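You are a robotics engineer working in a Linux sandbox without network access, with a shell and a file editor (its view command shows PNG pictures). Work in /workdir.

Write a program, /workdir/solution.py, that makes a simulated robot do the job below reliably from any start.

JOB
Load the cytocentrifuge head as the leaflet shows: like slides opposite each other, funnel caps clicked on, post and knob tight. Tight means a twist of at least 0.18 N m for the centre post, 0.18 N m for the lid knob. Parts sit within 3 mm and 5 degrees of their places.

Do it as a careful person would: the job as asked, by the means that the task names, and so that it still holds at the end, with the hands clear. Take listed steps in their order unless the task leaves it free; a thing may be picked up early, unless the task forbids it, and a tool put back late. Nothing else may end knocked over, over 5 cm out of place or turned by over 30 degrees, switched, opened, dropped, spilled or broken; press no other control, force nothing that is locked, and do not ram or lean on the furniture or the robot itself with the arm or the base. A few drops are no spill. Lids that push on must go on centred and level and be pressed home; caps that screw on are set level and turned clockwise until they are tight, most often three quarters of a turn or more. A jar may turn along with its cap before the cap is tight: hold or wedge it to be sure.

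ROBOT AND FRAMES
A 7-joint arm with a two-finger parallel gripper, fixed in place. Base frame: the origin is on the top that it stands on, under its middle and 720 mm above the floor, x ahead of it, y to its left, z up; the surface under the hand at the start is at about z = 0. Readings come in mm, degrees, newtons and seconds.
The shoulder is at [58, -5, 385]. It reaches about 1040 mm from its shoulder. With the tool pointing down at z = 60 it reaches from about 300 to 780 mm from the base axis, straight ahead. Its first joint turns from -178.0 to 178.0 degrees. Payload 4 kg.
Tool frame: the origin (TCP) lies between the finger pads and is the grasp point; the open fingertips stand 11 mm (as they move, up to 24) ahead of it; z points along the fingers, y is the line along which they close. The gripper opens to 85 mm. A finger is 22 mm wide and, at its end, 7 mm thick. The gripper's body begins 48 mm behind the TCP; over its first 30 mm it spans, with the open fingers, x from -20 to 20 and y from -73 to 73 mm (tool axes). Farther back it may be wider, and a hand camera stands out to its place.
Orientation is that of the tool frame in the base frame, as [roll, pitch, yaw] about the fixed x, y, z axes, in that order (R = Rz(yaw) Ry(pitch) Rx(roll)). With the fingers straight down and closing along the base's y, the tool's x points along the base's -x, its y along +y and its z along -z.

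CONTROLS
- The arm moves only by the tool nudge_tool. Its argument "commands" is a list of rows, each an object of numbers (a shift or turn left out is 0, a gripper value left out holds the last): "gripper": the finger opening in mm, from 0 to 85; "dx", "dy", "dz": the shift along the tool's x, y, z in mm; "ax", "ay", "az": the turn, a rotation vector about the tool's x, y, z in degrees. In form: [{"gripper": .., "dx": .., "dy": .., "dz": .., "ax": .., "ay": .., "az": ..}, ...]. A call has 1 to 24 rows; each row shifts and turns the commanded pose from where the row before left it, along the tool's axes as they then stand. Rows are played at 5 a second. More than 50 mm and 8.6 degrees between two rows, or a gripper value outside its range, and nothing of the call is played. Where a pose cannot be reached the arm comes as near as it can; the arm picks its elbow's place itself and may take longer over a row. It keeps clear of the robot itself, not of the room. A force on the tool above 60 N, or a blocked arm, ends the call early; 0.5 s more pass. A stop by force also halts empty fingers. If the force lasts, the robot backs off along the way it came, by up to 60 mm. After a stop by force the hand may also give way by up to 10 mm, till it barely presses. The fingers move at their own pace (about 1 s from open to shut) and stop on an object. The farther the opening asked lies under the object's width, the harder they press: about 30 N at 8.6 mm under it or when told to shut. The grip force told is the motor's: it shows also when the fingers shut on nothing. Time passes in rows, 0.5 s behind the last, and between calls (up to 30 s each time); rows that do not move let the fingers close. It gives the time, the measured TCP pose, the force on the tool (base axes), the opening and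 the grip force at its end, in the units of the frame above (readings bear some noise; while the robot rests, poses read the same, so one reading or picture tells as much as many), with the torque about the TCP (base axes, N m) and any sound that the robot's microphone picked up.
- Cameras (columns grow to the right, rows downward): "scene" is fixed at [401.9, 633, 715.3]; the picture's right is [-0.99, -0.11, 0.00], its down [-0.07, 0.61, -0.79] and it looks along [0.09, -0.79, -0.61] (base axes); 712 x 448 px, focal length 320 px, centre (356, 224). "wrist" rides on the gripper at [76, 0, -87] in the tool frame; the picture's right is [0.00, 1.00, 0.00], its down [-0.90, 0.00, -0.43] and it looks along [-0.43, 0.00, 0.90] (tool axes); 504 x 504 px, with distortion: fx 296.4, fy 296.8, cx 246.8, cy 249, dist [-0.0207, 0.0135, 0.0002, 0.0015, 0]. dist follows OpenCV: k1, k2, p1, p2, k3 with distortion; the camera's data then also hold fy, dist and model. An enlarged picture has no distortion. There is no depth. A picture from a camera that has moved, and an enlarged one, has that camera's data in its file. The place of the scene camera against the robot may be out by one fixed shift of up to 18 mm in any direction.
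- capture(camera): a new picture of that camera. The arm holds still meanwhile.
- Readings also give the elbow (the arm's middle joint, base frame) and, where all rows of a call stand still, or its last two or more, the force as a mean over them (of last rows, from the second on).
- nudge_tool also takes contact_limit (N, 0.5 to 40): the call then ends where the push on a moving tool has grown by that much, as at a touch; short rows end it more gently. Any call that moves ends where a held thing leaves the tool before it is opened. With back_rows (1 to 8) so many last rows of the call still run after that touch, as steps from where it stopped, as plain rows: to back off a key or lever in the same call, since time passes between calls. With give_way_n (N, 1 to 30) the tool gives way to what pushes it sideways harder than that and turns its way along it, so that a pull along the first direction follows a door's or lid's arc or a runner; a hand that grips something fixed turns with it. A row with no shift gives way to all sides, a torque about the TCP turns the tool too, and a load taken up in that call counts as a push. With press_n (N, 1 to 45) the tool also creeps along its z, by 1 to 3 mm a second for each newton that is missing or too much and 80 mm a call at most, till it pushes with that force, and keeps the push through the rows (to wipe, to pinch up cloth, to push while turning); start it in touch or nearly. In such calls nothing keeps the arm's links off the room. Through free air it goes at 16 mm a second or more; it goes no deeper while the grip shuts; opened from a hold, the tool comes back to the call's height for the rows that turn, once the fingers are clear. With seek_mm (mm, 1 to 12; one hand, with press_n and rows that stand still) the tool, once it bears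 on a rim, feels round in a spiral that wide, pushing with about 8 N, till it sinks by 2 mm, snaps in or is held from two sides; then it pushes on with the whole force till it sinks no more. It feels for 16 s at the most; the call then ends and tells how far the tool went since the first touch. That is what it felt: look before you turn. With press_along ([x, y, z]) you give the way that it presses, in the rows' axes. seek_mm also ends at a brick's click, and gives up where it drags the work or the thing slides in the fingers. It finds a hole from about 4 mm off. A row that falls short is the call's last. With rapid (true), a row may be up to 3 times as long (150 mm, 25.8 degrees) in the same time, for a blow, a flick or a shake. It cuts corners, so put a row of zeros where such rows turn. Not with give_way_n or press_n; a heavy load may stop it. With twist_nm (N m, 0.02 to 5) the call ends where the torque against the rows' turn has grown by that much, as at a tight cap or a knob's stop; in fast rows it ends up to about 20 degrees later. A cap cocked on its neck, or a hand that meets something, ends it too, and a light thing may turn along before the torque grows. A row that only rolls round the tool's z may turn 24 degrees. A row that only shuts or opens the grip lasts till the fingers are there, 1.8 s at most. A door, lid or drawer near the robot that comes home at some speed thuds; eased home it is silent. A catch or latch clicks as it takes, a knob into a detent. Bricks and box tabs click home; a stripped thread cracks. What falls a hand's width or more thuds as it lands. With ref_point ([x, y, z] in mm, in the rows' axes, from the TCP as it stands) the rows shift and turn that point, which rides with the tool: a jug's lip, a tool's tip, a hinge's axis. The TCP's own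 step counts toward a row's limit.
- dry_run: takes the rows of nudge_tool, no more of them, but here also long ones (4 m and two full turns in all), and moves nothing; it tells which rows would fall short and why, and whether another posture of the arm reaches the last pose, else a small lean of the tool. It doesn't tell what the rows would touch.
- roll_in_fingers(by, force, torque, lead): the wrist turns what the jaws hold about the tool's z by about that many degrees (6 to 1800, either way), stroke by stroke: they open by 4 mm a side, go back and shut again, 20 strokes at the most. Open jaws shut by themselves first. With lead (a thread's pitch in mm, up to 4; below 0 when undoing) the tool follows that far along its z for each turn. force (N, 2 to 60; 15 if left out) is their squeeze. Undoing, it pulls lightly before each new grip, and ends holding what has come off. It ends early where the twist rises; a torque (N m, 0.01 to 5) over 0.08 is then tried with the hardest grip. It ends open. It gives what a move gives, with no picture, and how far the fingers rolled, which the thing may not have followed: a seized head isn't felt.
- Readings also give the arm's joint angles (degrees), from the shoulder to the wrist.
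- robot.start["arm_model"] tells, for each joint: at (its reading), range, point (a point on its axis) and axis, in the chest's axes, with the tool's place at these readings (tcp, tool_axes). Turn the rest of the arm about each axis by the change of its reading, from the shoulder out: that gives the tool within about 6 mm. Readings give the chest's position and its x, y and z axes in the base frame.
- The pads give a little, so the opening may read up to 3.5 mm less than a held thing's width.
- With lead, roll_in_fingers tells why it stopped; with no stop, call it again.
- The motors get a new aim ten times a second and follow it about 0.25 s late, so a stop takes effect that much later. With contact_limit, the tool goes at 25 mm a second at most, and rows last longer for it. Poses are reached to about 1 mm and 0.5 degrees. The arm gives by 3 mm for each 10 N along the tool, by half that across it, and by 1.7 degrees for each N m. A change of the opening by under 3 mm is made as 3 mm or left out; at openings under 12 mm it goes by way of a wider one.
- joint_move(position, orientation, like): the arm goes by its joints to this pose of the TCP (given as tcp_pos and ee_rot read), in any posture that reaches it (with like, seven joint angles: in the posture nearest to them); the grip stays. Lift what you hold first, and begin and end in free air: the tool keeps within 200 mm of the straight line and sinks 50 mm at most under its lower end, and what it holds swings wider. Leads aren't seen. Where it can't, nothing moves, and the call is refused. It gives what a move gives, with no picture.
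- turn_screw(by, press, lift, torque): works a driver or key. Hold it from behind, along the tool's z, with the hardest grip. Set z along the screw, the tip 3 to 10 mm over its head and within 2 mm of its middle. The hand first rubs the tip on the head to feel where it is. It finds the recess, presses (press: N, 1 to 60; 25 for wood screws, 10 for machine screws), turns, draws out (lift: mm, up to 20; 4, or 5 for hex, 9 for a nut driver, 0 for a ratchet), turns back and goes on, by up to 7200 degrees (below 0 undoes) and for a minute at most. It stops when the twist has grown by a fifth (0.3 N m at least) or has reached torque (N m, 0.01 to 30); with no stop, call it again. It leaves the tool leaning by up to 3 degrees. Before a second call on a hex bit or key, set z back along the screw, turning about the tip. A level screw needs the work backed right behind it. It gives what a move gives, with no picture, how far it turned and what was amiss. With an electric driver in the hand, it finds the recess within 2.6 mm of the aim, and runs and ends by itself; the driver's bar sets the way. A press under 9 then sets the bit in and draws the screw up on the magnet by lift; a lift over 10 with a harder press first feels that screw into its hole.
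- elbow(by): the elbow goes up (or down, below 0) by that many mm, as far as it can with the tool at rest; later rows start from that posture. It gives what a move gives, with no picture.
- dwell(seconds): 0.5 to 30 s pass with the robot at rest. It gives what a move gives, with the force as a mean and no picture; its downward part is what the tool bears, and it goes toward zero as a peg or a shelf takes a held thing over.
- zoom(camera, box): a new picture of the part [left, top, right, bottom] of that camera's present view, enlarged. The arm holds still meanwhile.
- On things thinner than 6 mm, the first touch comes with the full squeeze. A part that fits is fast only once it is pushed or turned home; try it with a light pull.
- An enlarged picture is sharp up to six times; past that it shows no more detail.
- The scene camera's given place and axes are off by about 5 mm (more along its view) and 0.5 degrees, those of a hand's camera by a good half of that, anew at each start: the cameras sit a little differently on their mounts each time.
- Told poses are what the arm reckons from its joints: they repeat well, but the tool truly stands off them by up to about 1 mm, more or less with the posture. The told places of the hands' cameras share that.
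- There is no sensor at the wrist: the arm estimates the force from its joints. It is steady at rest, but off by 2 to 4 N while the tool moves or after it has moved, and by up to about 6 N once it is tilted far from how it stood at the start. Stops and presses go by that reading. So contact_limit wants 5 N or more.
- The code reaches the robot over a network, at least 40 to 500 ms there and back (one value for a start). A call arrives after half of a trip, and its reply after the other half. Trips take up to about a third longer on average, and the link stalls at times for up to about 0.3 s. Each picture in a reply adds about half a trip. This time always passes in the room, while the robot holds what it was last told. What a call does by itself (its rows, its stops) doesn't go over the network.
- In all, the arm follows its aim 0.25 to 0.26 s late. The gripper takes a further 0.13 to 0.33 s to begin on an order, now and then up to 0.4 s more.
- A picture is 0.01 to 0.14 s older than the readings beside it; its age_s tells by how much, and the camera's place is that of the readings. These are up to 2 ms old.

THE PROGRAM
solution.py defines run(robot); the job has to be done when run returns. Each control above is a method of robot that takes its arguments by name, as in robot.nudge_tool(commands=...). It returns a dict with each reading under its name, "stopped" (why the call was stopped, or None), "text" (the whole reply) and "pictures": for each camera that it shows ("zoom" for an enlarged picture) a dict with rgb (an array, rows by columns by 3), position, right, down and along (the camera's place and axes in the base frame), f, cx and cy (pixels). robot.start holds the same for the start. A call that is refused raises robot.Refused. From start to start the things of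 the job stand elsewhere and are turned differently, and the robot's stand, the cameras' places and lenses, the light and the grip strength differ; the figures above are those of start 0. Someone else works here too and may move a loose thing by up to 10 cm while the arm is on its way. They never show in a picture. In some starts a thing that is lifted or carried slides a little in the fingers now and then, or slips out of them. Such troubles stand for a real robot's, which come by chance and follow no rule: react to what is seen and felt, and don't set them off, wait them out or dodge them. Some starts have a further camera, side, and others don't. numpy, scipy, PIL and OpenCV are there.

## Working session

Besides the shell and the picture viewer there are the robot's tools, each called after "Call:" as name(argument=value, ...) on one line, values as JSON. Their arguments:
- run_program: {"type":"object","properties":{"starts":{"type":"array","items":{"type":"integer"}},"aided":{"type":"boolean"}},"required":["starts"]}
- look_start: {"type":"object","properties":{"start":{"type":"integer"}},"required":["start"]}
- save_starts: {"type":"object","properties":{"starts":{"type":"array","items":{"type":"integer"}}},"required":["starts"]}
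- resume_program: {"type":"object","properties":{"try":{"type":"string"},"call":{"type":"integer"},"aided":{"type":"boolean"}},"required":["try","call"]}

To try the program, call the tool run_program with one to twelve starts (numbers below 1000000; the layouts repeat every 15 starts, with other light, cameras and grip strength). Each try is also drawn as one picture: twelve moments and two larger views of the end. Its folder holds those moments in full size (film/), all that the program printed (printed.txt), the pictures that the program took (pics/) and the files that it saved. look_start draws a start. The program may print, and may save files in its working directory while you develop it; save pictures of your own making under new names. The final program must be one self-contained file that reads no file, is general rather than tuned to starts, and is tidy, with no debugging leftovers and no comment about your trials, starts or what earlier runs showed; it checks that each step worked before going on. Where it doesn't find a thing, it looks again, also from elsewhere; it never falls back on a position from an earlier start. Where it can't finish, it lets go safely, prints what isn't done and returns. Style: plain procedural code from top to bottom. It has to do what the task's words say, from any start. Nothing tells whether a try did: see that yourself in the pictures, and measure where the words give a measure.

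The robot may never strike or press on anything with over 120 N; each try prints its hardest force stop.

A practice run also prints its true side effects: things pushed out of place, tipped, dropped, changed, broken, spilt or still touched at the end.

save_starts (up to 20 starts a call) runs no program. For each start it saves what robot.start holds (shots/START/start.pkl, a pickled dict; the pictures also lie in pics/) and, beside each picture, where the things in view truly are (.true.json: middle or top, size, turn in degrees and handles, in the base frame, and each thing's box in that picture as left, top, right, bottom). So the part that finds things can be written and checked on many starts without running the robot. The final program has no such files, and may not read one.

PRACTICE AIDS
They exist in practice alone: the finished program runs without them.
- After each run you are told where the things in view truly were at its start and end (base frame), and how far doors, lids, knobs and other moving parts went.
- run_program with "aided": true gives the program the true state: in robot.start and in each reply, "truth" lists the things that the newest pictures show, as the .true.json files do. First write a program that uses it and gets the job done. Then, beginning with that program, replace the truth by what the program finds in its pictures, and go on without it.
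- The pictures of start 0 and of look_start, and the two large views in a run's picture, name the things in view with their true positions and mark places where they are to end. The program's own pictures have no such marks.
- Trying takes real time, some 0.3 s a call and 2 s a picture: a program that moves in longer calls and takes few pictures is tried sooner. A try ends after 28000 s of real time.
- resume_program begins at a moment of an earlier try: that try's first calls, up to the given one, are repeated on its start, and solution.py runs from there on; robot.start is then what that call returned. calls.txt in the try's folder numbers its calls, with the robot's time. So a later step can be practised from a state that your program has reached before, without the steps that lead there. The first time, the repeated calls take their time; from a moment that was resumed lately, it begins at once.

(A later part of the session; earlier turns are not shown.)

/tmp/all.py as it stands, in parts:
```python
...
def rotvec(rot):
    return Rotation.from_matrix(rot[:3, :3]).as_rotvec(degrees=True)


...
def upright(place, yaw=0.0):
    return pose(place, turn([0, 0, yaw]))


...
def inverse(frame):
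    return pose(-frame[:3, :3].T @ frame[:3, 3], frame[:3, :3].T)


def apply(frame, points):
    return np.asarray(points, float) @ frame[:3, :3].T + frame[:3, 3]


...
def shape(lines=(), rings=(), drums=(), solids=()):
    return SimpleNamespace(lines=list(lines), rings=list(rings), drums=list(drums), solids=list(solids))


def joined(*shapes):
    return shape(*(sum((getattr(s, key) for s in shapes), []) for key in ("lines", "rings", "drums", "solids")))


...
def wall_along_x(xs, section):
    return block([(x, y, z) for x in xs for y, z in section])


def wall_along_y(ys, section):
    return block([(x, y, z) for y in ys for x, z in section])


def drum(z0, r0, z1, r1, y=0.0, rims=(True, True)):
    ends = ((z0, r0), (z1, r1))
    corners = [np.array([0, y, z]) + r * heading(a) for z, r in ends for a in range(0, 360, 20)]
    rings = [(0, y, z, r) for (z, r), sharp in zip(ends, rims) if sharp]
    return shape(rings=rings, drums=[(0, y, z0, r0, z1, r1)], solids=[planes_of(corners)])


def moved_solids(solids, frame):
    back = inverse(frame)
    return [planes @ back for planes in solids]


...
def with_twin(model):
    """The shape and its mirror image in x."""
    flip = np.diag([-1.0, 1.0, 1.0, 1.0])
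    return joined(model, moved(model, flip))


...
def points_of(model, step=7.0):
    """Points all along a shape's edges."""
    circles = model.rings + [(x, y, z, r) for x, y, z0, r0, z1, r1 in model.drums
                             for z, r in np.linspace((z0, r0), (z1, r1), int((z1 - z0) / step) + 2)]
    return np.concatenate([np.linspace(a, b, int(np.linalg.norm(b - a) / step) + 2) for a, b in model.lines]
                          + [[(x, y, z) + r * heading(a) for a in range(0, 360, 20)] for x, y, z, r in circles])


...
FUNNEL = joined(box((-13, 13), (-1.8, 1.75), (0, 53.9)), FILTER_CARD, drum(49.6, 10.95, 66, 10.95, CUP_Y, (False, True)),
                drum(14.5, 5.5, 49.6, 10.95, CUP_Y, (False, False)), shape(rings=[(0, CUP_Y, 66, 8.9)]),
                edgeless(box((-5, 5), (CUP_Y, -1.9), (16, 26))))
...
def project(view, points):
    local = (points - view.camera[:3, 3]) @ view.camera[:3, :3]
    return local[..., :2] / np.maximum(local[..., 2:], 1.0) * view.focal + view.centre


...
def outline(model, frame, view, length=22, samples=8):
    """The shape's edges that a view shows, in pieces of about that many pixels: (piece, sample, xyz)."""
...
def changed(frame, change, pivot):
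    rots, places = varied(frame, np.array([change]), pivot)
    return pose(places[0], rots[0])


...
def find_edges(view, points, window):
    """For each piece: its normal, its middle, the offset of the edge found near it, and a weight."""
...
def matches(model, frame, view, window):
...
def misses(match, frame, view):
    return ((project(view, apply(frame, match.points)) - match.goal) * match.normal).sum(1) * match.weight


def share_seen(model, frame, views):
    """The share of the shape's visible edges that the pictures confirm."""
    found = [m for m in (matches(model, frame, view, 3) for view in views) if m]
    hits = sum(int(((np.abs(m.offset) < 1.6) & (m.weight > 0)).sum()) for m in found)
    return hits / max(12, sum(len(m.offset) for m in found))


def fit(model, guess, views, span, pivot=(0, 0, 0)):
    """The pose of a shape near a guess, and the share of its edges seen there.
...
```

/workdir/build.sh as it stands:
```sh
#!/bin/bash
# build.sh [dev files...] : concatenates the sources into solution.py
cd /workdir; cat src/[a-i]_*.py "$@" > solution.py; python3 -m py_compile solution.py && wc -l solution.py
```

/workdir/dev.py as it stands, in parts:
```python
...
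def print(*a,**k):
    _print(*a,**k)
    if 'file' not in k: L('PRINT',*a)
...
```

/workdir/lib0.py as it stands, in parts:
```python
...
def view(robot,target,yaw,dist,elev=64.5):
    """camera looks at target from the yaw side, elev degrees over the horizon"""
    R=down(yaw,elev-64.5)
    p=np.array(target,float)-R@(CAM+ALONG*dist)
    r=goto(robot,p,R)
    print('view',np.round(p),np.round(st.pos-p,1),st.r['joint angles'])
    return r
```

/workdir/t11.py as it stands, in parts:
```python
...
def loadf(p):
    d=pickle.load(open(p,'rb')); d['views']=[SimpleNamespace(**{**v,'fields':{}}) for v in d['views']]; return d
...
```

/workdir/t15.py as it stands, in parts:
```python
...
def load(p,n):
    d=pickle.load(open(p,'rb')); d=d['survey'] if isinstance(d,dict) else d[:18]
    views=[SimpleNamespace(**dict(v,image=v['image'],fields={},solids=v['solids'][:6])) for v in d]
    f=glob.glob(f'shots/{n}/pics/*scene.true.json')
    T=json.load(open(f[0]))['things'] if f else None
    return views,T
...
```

View /workdir/v/a.png

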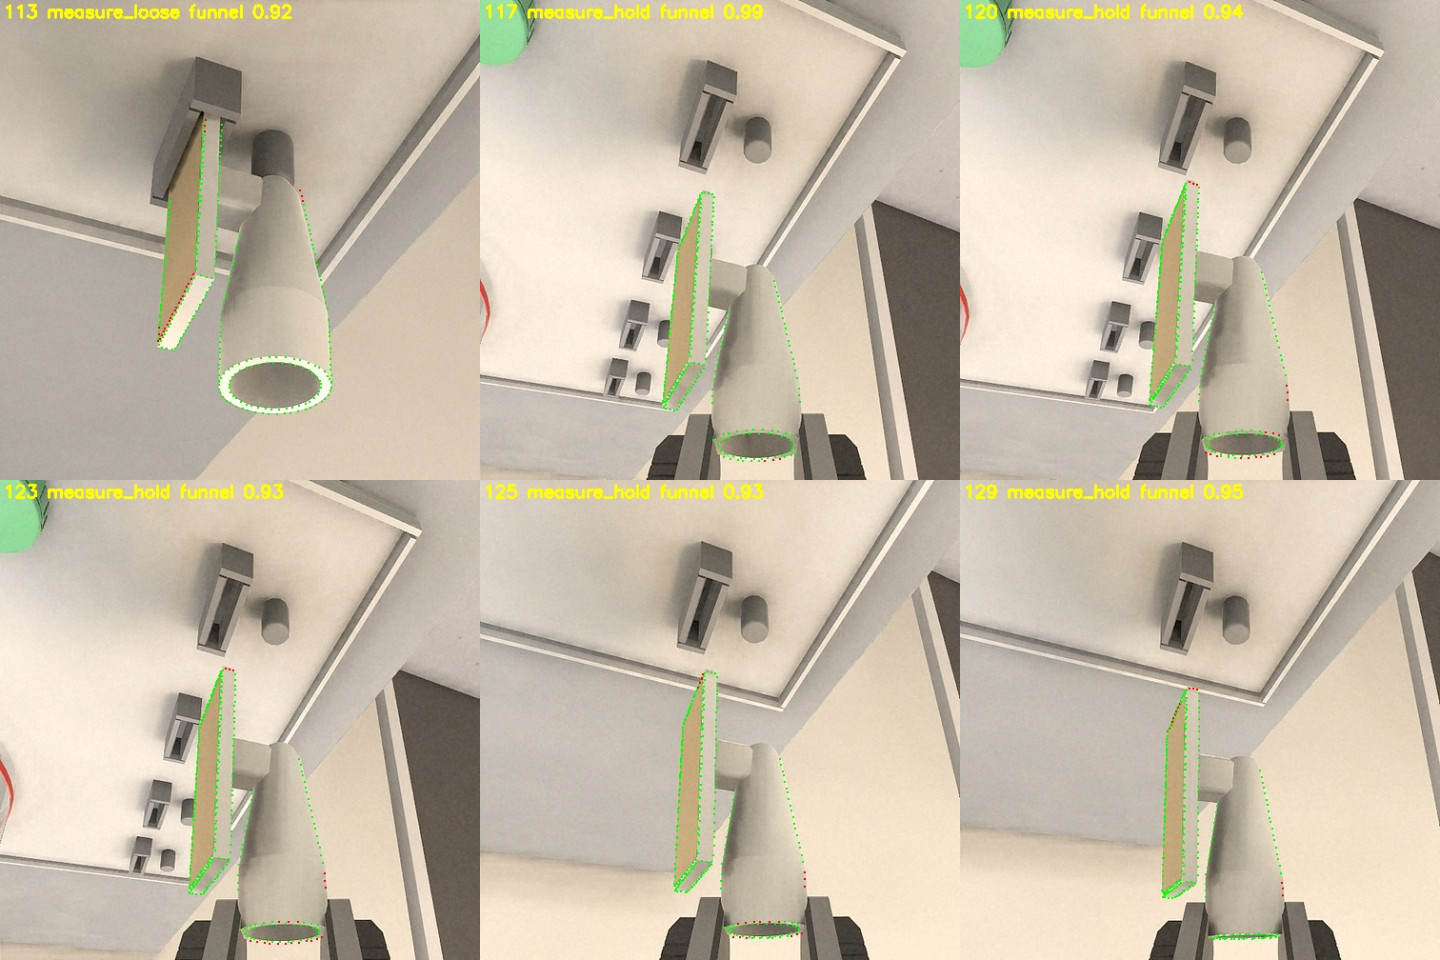

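```bash
cd /workdir && cat pfit.py | head -60; cat t11.py | head -30; cat src/c_vision.py
```

```text
exec(open('t2.py').read().split("if __name__")[0])
from scipy.spatial import cKDTree
def pjac(build,p,frame,m,keys):
    # how far each matched piece moves along its normal for a change of each parameter
    base=outline(build(**p),frame,m.view); J=np.zeros((len(m.points),len(keys)))
    for k,key in enumerate(keys):
        q=dict(p); q[key]+=0.03
        o=outline(build(**q),frame,m.view)
        if not len(o): continue
        d,i=cKDTree(o.mean(1)).query(m.points)
        J[:,k]=((project(m.view,apply(frame,o.mean(1)[i]))-project(m.view,apply(frame,m.points)))*m.normal).sum(1)/0.03*(d<0.1)
    return J
def pfit(specs,x0=np.zeros(6),camsig=(3,0.4),wins=(14,10,7,5,3,3)):
    """specs: (list of log entries, build, params, guess, span)"""
    cam=np.array(x0,float); G=[]
    for ls,build,p,g,span in specs:
        vs=[mkview(l,corr_of(cam)) for l in ls]; span=np.array(span,float)
        f=fit(build(**p),g,vs,span)[0]
        G.append(SimpleNamespace(build=build,p=dict(p),f=f,vs=vs,span=span,d=np.zeros((len(vs),3))))
    for win in wins:
        rows=[];n=6
        for g in G:
            g.o=n; n+=6+len(g.p)+3*len(g.vs)
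        A=[];b=[];prior=np.zeros(n); prior[:3]=1/camsig[0]; prior[3:6]=1/camsig[1]; at=np.zeros(n); at[:6]=cam-x0
        for g in G:
            model=g.build(**g.p); keys=list(g.p); prior[g.o:g.o+6]=np.where(g.span>0,0.05,1e3); prior[g.o+6:g.o+6+len(keys)]=1.5
            for i,v in enumerate(g.vs):
                v.camera=shifted(v.told@corr_of(cam),g.d[i]); o=g.o+6+len(keys)+3*i; prior[o:o+3]=1/0.08; at[o:o+3]=g.d[i]
                m=matches(model,g.f,v,win)
                if not m: continue
                r0=misses(m,g.f,v); J=np.zeros((len(r0),n)); c0=v.camera
                for k in range(6):
                    e=np.eye(6)[k]*0.01
                    J[:,g.o+k]=(misses(m,changed(g.f,e,np.zeros(3)),v)-r0)/0.01
                    v.camera=shifted(v.told@corr_of(cam+e),g.d[i]); J[:,k]=(misses(m,g.f,v)-r0)/0.01
                    if k<3: v.camera=shifted(c0,e[:3]); J[:,o+k]=(misses(m,g.f,v)-r0)/0.01
                    v.camera=c0
                J[:,g.o+6:g.o+6+len(keys)]=pjac(g.build,g.p,g.f,m,keys)*m.weight[:,None]
                A.append(J); b.append(-r0)
        A=np.vstack(A); b=np.concatenate(b); x=np.zeros(n)
        for it in range(25):
            w=1/(1+((A@x-b)/(win/8+0.2))**2)
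            x=np.linalg.solve((A.T*w)@A+np.diag(prior**2),(A.T*w)@b-prior**2*at)
        cam=cam+x[:6]
        for g in G:
            g.f=changed(g.f,x[g.o:g.o+6],np.zeros(3)); k=len(g.p)
            for j,key in enumerate(g.p): g.p[key]+=x[g.o+6+j]
            g.d+=x[g.o+6+k:g.o+6+k+3*len(g.vs)].reshape(-1,3)
    print('camera',cam)
    for g in G:
        g.model=g.build(**g.p)
        for i,v in enumerate(g.vs): v.camera=shifted(v.told@corr_of(cam),g.d[i])
        print(g.build.__name__,g.f[:3,3],round(yaw_of(g.f),2),{k:round(float(v),2) for k,v in g.p.items()},'seen',np.array([share_seen(g.model,g.f,[v]) for v in g.vs]),'d',np.abs(g.d).max(0))
    return cam,G
def plate(R,t,br,bh,hole,pr,ox,oy,ix,iy,cx,cy,h,hc):
    P=joined(with_twin(wall_along_y((-oy,oy),[(ix,t),(ox,t),(ox,h),(cx,h),(ix,hc)])),*[wall_along_x((-ix,ix),[(s*iy,t),(s*oy,t),(s*oy,h),(s*cy,h),(s*iy,hc)]) for s in (-1,1)])
    return joined(drum(0,R,t,R),drum(t,br,bh,br,rims=(False,True)),square(hole,bh),*[moved(P,upright(pr*heading(a+90),a)) for a in (0,90,180,270)])
def post(fr,fh,r,kr,tr,th,gz,sr,sz,tip):
    return joined(drum(0,fr,fh,fr),drum(fh,r,36,r,rims=(False,False)),drum(38,kr,62,kr,rims=(False,False)),drum(62,tr,th,tr,rims=(False,True)),drum(th,sr,sz-2,sr,rims=(False,False)),shape(rings=[(0,0,gz,r+0.1),(0,0,sz,tip)]))
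def knob(r,h,tr): return joined(drum(0,r,h-1.5,r,rims=(True,False)),shape(rings=[(0,0,h,tr)]))
import pickle,sys
from solution import *
np.set_printoptions(precision=2,suppress=True,linewidth=200)
def loadf(p):
    d=pickle.load(open(p,'rb')); d['views']=[SimpleNamespace(**{**v,'fields':{}}) for v in d['views']]; return d
if __name__=='__main__':
  d=loadf('runs/015_start0/f078.pkl'); m=KINDS[d['name']].model; v=d['views']
  print(d['guess'],d['span'],d['pivot'],len(outline(m,d['guess'],v[0])),len(outline(m,d['guess'],v[0],12,2)))
  s=search(m,d['guess'],v,d['span'],np.array(d['pivot'],float)); e=inverse(d['guess'])@s; print(e[:3,3],rotvec(e),share_seen(m,s,v),share_seen(m,d['guess'],v))
  f,sh=fit(m,d['guess'],v,d['span'],d['pivot']); e=inverse(d['guess'])@f; print(e[:3,3],rotvec(e),sh)
# ---------------------------------------------------------------- matching a shape to pictures
# A view holds a picture without distortion, its camera's pose (x right, y down, z along) and the
# solids that stand in its way.

def project(view, points):
    local = (points - view.camera[:3, 3]) @ view.camera[:3, :3]
    return local[..., :2] / np.maximum(local[..., 2:], 1.0) * view.focal + view.centre


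def unproject(view, pixels, z):
    """Where the rays through these pixels meet the level z."""
    flat = (np.asarray(pixels, float) - view.centre) / view.focal
    rays = np.concatenate([flat, np.ones_like(flat[..., :1])], -1) @ view.camera[:3, :3].T
    return view.camera[:3, 3] + rays * ((z - view.camera[2, 3]) / np.minimum(rays[..., 2:], -1e-3))


def inside(view, pixels, margin=0):
    height, width = view.image.shape[:2]
    return ((pixels >= margin) & (pixels <= np.array([width, height]) - 1 - margin)).all(-1)


def hidden(points, eye, solids):
    result = np.zeros(points.shape[:-1], bool)
    for planes in solids:
        start = points @ planes[:, :3].T + planes[:, 3] + 0.06
        slope = (eye - points) @ planes[:, :3].T
        crossing = -start / np.where(np.abs(slope) < 1e-9, 1e-9, slope)
        enter = np.where(slope <= -1e-9, crossing, 0).max(-1).clip(0)
        leave = np.where(slope > -1e-9, crossing, 1).min(-1).clip(None, 1)
        result |= enter < leave
    return result


def outline(model, frame, view, length=22, samples=8):
    """The shape's edges that a view shows, in pieces of about that many pixels: (piece, sample, xyz)."""
    eye = apply(inverse(frame), view.camera[:3, 3])
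    step = length * np.linalg.norm(eye - 30 * UP) / view.focal
    lines = list(model.lines)
    for x, y, z0, r0, z1, r1 in model.drums:
        to_eye = eye - (x, y, z0)
        cosine = (r0 + (r1 - r0) / (z1 - z0) * to_eye[2]) / max(np.linalg.norm(to_eye[:2]), 1e-6)
        for side in (-1, 1) if abs(cosine) < 0.9 else ():
            out = heading(bearing(to_eye) + side * math.degrees(math.acos(cosine)))
            lines.append(np.array([(x, y, z0) + r0 * out, (x, y, z1) + r1 * out]))
    pieces = [np.zeros((0, samples, 3))]
    for a, b in lines:
        count = max(1, round(np.linalg.norm(b - a) / step))
        share = (np.arange(count * samples) + 1.5) / (count * samples + 2)
        pieces.append((a + share[:, None] * (b - a)).reshape(count, samples, 3))
    straight = np.concatenate(pieces)
    touching = sum((straight @ planes[:, :3].T + planes[:, 3]).max(-1).mean(-1) < 0.02 for planes in model.solids)
    pieces = [straight[np.broadcast_to(touching < 2, len(straight))]]
    for x, y, z, radius in model.rings:
        count = max(6, round(2 * math.pi * radius / step))
        angle = np.arange(count * samples) * 2 * math.pi / (count * samples)
        ring = np.stack([x + radius * np.cos(angle), y + radius * np.sin(angle), np.full_like(angle, z)], -1)
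        pieces.append(ring.reshape(count, samples, 3))
    pieces = np.concatenate(pieces)
    pixels = project(view, apply(frame, pieces))
    keep = inside(view, pixels, 3).all(1) & (np.linalg.norm(pixels[:, -1] - pixels[:, 0], axis=-1) > length / 5)
    pieces = pieces[keep]
    solids = model.solids + moved_solids(view.solids, inverse(frame))
    return pieces[~hidden(pieces[:, [0, samples // 2, -1]], eye, solids).any(1)]


def edge_field(view, blur):
    """Edge directions as the cosine and sine of twice the angle, near 1 in size on any clear edge."""
    if not view.fields:
        smooth = cv2.GaussianBlur(view.image.astype(np.float32), (0, 0), 1.1)
        gx, gy = cv2.Sobel(smooth, -1, 1, 0), cv2.Sobel(smooth, -1, 0, 1)
        energy = (gx * gx + gy * gy).sum(-1)
        field = np.dstack([(gx * gx - gy * gy).sum(-1), (2 * gx * gy).sum(-1)])
        view.fields[0] = (field / (energy + 6 * np.median(energy[::2, ::2]) + 1e-3)[..., None]).astype(np.float16)
    if blur not in view.fields:
        view.fields[blur] = cv2.GaussianBlur(view.fields[0].astype(np.float32), (0, 0), blur).astype(np.float16)
    return view.fields[blur]


def agreement(view, pieces, rots, places, blur):
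    """For each trial pose: how well the picture's edges run along the pieces."""
    if len(pieces) == 0:
        return np.zeros(len(rots))
    height, width = view.image.shape[:2]
    axes = view.camera[:3, :3].T
    to_camera = np.dstack([axes @ rots, (places - view.camera[:3, 3]) @ axes.T]).astype(np.float32)
    ends = np.vstack([np.concatenate([pieces[:, 0], pieces[:, -1]]).T, np.ones(2 * len(pieces))]).astype(np.float32)
    x, y, z = (to_camera[:, axis] @ ends for axis in range(3))
    scale = np.float32(view.focal) / np.maximum(z, 1)
    (u0, u1), (v0, v1) = np.hsplit(x * scale, 2), np.hsplit(y * scale, 2)
    column = ((u0 + u1) / 2 + float(view.centre[0])).round().astype(int)
    row = ((v0 + v1) / 2 + float(view.centre[1])).round().astype(int)
    seen = (column >= 0) & (column < width) & (row >= 0) & (row < height)
    field = edge_field(view, blur).reshape(-1, 2).take((row * width + column) * seen, axis=0).astype(np.float32)
    du, dv = u1 - u0, v1 - v0
    value = (field[..., 0] * (dv * dv - du * du) - field[..., 1] * 2 * du * dv) / (du * du + dv * dv + 1e-9)
    return (value * seen).sum(1)


def varied(frame, changes, pivot):
    """Rotations and places of a pose after changes (shift, turn about a pivot), all in its own axes."""
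    rots = frame[:3, :3] @ turn(changes[:, 3:])
    return rots, apply(frame, changes[:, :3] + pivot) - rots @ pivot


def changed(frame, change, pivot):
    rots, places = varied(frame, np.array([change]), pivot)
    return pose(places[0], rots[0])


def search(model, frame, views, span, pivot):
    """The best pose within a span about a guess, by a random search that narrows step by step."""
    random = np.random.default_rng(0)
    outlines = [outline(model, frame, view, 12, 2) for view in views]
    outlines = [pieces[random.permutation(len(pieces))[:170]] for pieces in outlines]
    changes = random.uniform(-1, 1, (3000, 6)) * span
    changes[:500] *= 0.3
    for blur, spread, count in ((4, 0.12, 50), (2.5, 0.06, 25), (1.5, 0.03, 10), (1, 0.015, 4), (1, 0, 1)):
        rots, places = varied(frame, changes, pivot)
        score = sum(agreement(view, pieces, rots, places, blur) for view, pieces in zip(views, outlines))
        best = changes[np.argsort(-score)[:count]]
        changes = np.vstack([best, best[np.arange(1000) % count] + random.normal(0, spread, (1000, 6)) * span])
        changes = changes.clip(-1.3 * span, 1.3 * span)
    return changed(frame, best[0], pivot)


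def find_edges(view, points, window):
    """For each piece: its normal, its middle, the offset of the edge found near it, and a weight."""
    pixels = project(view, points)
    along = pixels[:, -1] - pixels[:, 0]
    normal = along[:, ::-1] * (1, -1) / np.linalg.norm(along, axis=1, keepdims=True)
    offsets = np.arange(-window - 4, window + 5)
    grid = (pixels[:, :, None] + normal[:, None, None] * offsets[:, None]).astype(np.float32)
    strips = cv2.remap(view.image.astype(np.float32), grid.reshape(len(points), -1, 2), None, cv2.INTER_LINEAR,
                       borderMode=cv2.BORDER_REPLICATE).reshape(len(points), -1, len(offsets), 3)
    slope = np.linalg.norm(gaussian_filter1d(strips.mean(1), 1.0, axis=1, order=1), axis=-1)
    before, here, after = slope[:, 3:-5], slope[:, 4:-4], slope[:, 5:-3]
    floor = np.percentile(slope, 25) * 2.5 + 0.15
    strength = np.where((here > before) & (here >= after) & (here > floor), here / (here + 2 * floor), 0)
    pick = (strength * np.exp(-(offsets[4:-4] / window) ** 2)).argmax(1)
    rows = np.arange(len(points))
    a, b, c = before[rows, pick], here[rows, pick], after[rows, pick]
    offset = offsets[4:-4][pick] + (0.5 * (a - c) / np.minimum(a - 2 * b + c, -1e-6)).clip(-0.5, 0.5)
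    return normal, pixels.mean(1), offset, strength[rows, pick]


def matches(model, frame, view, window):
    pieces = outline(model, frame, view)
    if len(pieces) == 0:
        return None
    normal, middle, offset, weight = find_edges(view, apply(frame, pieces), window)
    return SimpleNamespace(view=view, points=pieces.mean(1), normal=normal, offset=offset, weight=weight,
                           goal=project(view, apply(frame, pieces.mean(1))) + normal * offset[:, None])


def misses(match, frame, view):
    return ((project(view, apply(frame, match.points)) - match.goal) * match.normal).sum(1) * match.weight


def share_seen(model, frame, views):
    """The share of the shape's visible edges that the pictures confirm."""
    found = [m for m in (matches(model, frame, view, 3) for view in views) if m]
    hits = sum(int(((np.abs(m.offset) < 1.6) & (m.weight > 0)).sum()) for m in found)
    return hits / max(12, sum(len(m.offset) for m in found))


def fit(model, guess, views, span, pivot=(0, 0, 0)):
    """The pose of a shape near a guess, and the share of its edges seen there.

    The span gives how far the guess may be off: along and about the shape's own x, y and z."""
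    span, pivot = np.array(span, float), np.array(pivot, float)
    frame = search(model, guess, views, span, pivot)
    back = inverse(guess) @ frame
    change = np.concatenate([apply(back, pivot) - pivot, rotvec(back)])
    free = span > 0

    def frame_at(values):
        change[free] = values
        return changed(guess, change, pivot)

    def residuals(values):
        trial = frame_at(values)
        return np.concatenate([misses(m, trial, m.view) for m in found] + [values / span[free]])

    for window in (5, 3, 3):
        found = [m for m in (matches(model, frame, view, window) for view in views) if m]
        start = change[free].copy()
        bounds = (start - 0.35 * span[free], start + 0.35 * span[free])
        frame = frame_at(least_squares(residuals, start, bounds=bounds, loss="soft_l1", f_scale=0.4).x)
    return frame, share_seen(model, frame, views)


def mount_error_from(sights, frame):
    """How the camera truly sits, and the pose of one upright thing, from its matches in several views."""
    def unpack(values):
        return pose(values[:3], turn(values[3:6])), frame @ upright(values[6:9], values[9])

    def residuals(values):
        error, trial = unpack(values)
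        for match in sights:
            match.view.camera = match.view.told @ error
        return np.concatenate([misses(m, trial, m.view) for m in sights] + [values / (3, 3, 3, 0.4, 0.4, 0.4, 50, 50, 0.1, 50)])

    return unpack(least_squares(residuals, np.zeros(10), loss="soft_l1", f_scale=1.5).x)
```

```bash
cd /workdir && cat > t26.py <<'E'
import pickle,cv2,numpy as np,sys
ims=[]
for n,(x,y,s) in ((117,(.38,.08,.32)),(103,(.2,.0,.6)),(113,(.25,.08,.45))):
    d=pickle.load(open(f'runs/025_start33/f{n:03d}.pkl','rb')); im=d['views'][0]['image']; h=im.shape[0]; print(im.shape)
    c=im[int(y*h):int((y+s)*h),int(x*h):int((x+s)*h)]
    c=(c/np.percentile(c,99)).clip(0,1)**0.7*255
    ims.append(cv2.resize(c.astype(np.uint8),(640,640),interpolation=cv2.INTER_CUBIC))
cv2.imwrite('v/a.png',np.hstack(ims)[:,:,::-1])
E
python3 t26.py
```

```text
(504, 504, 3)
(504, 504, 3)
(504, 504, 3)
```

View /workdir/v/a.png

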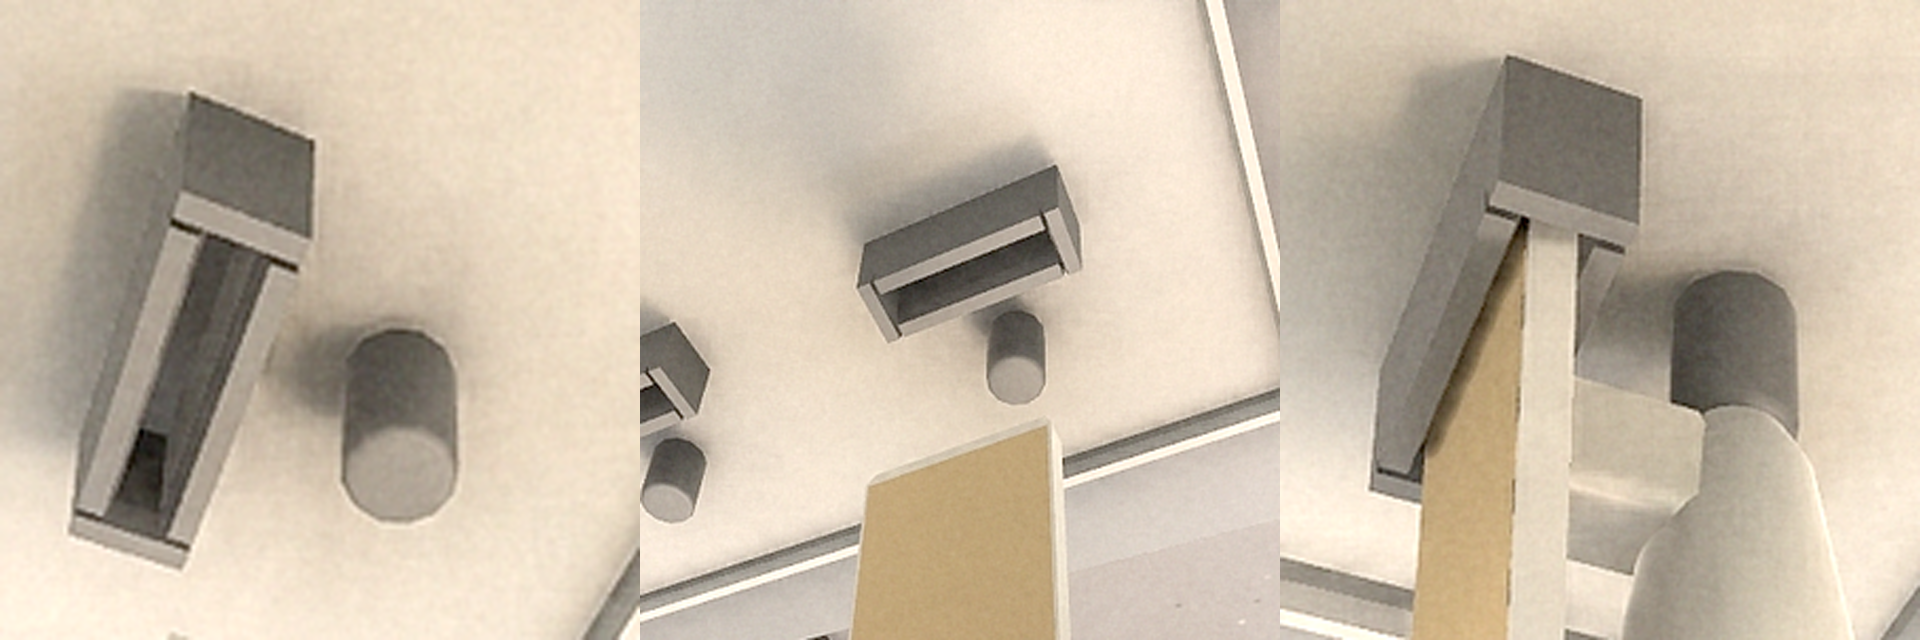

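```bash
cd /workdir && ./build.sh && cat > t27.py <<'E'
from t11 import *
from scipy.spatial import cKDTree
import glob,re
def holder(ix,ox,iy,oy,h,cx,cy,hc,pr,ph,py):
    return joined(with_twin(wall_along_y((-oy, oy), [(ix, 0), (ox, 0), (ox, h), (cx, h), (ix, hc)])),
                *[wall_along_x((-ix, ix), [(s * iy, 0), (s * oy, 0), (s * oy, h), (s * cy, h), (s * iy, hc)]) for s in (-1, 1)],
                drum(0,pr,ph,pr,py))
def overlay(view,model,frame,label,crop=True):
    x=view.image/max(1,np.percentile(view.image,99.5)); im=np.ascontiguousarray((x.clip(0,1)**0.7*255).astype(np.uint8))
    pc=outline(model,frame,view,12); c=project(view,apply(frame,(0,-6,6))); S=np.ptp(project(view,apply(frame,points_of(model))),axis=0).max()*1.3; k=600/S
    M=np.array([[k,0,300-k*c[0]],[0,k,300-k*c[1]]]); im=cv2.warpAffine(im,M,(600,600),flags=cv2.INTER_CUBIC)
    n,m,off,w=find_edges(view,apply(frame,pc),3)
    for q,o,ww in zip(project(view,apply(frame,pc)),off,w):
        for s in q[1::3]:
            s=(M@np.append(s,1)).round().astype(int); cv2.rectangle(im,tuple(s),tuple(s+1),(0,255,0) if ww>0 and abs(o)<1.6 else (255,0,0),-1)
    cv2.putText(im,label,(3,18),0,0.6,(255,255,0),2); return im
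if __name__=='__main__':
  p=dict(ix=13.5,ox=16.5,iy=2.4,oy=5.4,h=12,cx=14.5,cy=3.4,hc=10,pr=4.8,ph=14,py=-19)
  A=upright((773.3,-28.1,4),137.9); B=upright((928.1,-169.8,4),137.8)
  S=[(103,A),(116,A),(118,A),(121,A),(124,B),(128,B)]
  V=[(loadf(f'runs/025_start33/f{n:03d}.pkl'),g) for n,g in S]
  for d,g in V:
    d['views'][0].solids=d['views'][0].solids+moved_solids(FUNNEL.solids,d['frame'])
  F=[fit(holder(**p),g,d['views'],(4,4,0,0,0,3),(0,0,6))[0] for d,g in V]
  keys=list(p)
  for win in (4,3,3,2,2,2):
    model=holder(**p); A_=[];b=[];n=len(keys)+3*len(V)
    for i,((d,g),f) in enumerate(zip(V,F)):
      v=d['views'][0]; m=matches(model,f,v,win); r0=misses(m,f,v); J=np.zeros((len(r0),n))
      for k,key in enumerate(keys):
        q=dict(p); q[key]+=0.03; o=outline(holder(**q),f,v); dd,ii=cKDTree(o.mean(1)).query(m.points)
        J[:,k]=((project(v,apply(f,o.mean(1)[ii]))-project(v,apply(f,m.points)))*m.normal).sum(1)/0.03*(dd<0.1)*m.weight
      for k,j in enumerate((0,1,5)): J[:,len(keys)+3*i+k]=(misses(m,changed(f,np.eye(6)[j]*.01,np.zeros(3)),v)-r0)/.01
      A_.append(J); b.append(-r0)
    A_=np.vstack(A_); b=np.concatenate(b); x=np.zeros(n); prior=np.r_[[1.5]*len(keys),[.05]*(3*len(V))]
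    for it in range(20):
      w=1/(1+((A_@x-b)/(win/8+.2))**2); x=np.linalg.solve((A_.T*w)@A_+np.diag(prior**2),(A_.T*w)@b)
    for k,key in enumerate(keys): p[key]+=x[k]
    F=[changed(f,(x[len(keys)+3*i],x[len(keys)+3*i+1],0,0,0,x[len(keys)+3*i+2]),np.zeros(3)) for i,f in enumerate(F)]
  print({k:round(float(v),2) for k,v in p.items()})
  model=holder(**p); ims=[]
  for (d,g),f in zip(V,F):
    e=inverse(g)@f; s=share_seen(model,f,d['views']); print(e[:3,3],rotvec(e),s); ims.append(overlay(d['views'][0],model,f,'%.2f'%s))
  cv2.imwrite('v/a.png',np.vstack([np.hstack(ims[:3]),np.hstack(ims[3:])])[:,:,::-1])
E
python3 t27.py
```

```text
1410 solution.py
{'ix': 13.88, 'ox': 16.63, 'iy': 2.73, 'oy': 5.11, 'h': 12.84, 'cx': 14.37, 'cy': 2.75, 'hc': 13.33, 'pr': 4.72, 'ph': 13.28, 'py': -19.03}
[-0.06  0.09  0.  ] [ 0.    0.   -0.33] 1.0
[-0.33  0.08  0.  ] [ 0.    0.   -0.38] 0.94
[-0.27  0.02  0.  ] [ 0.    0.   -0.35] 0.92
[-0.52  0.09  0.  ] [ 0.    0.   -0.37] 0.96
[-0.67  0.12 -0.  ] [ 0.    0.   -0.31] 0.9795918367346939
[-0.38  0.43 -0.  ] [ 0.    0.   -0.35] 0.9183673469387755
```

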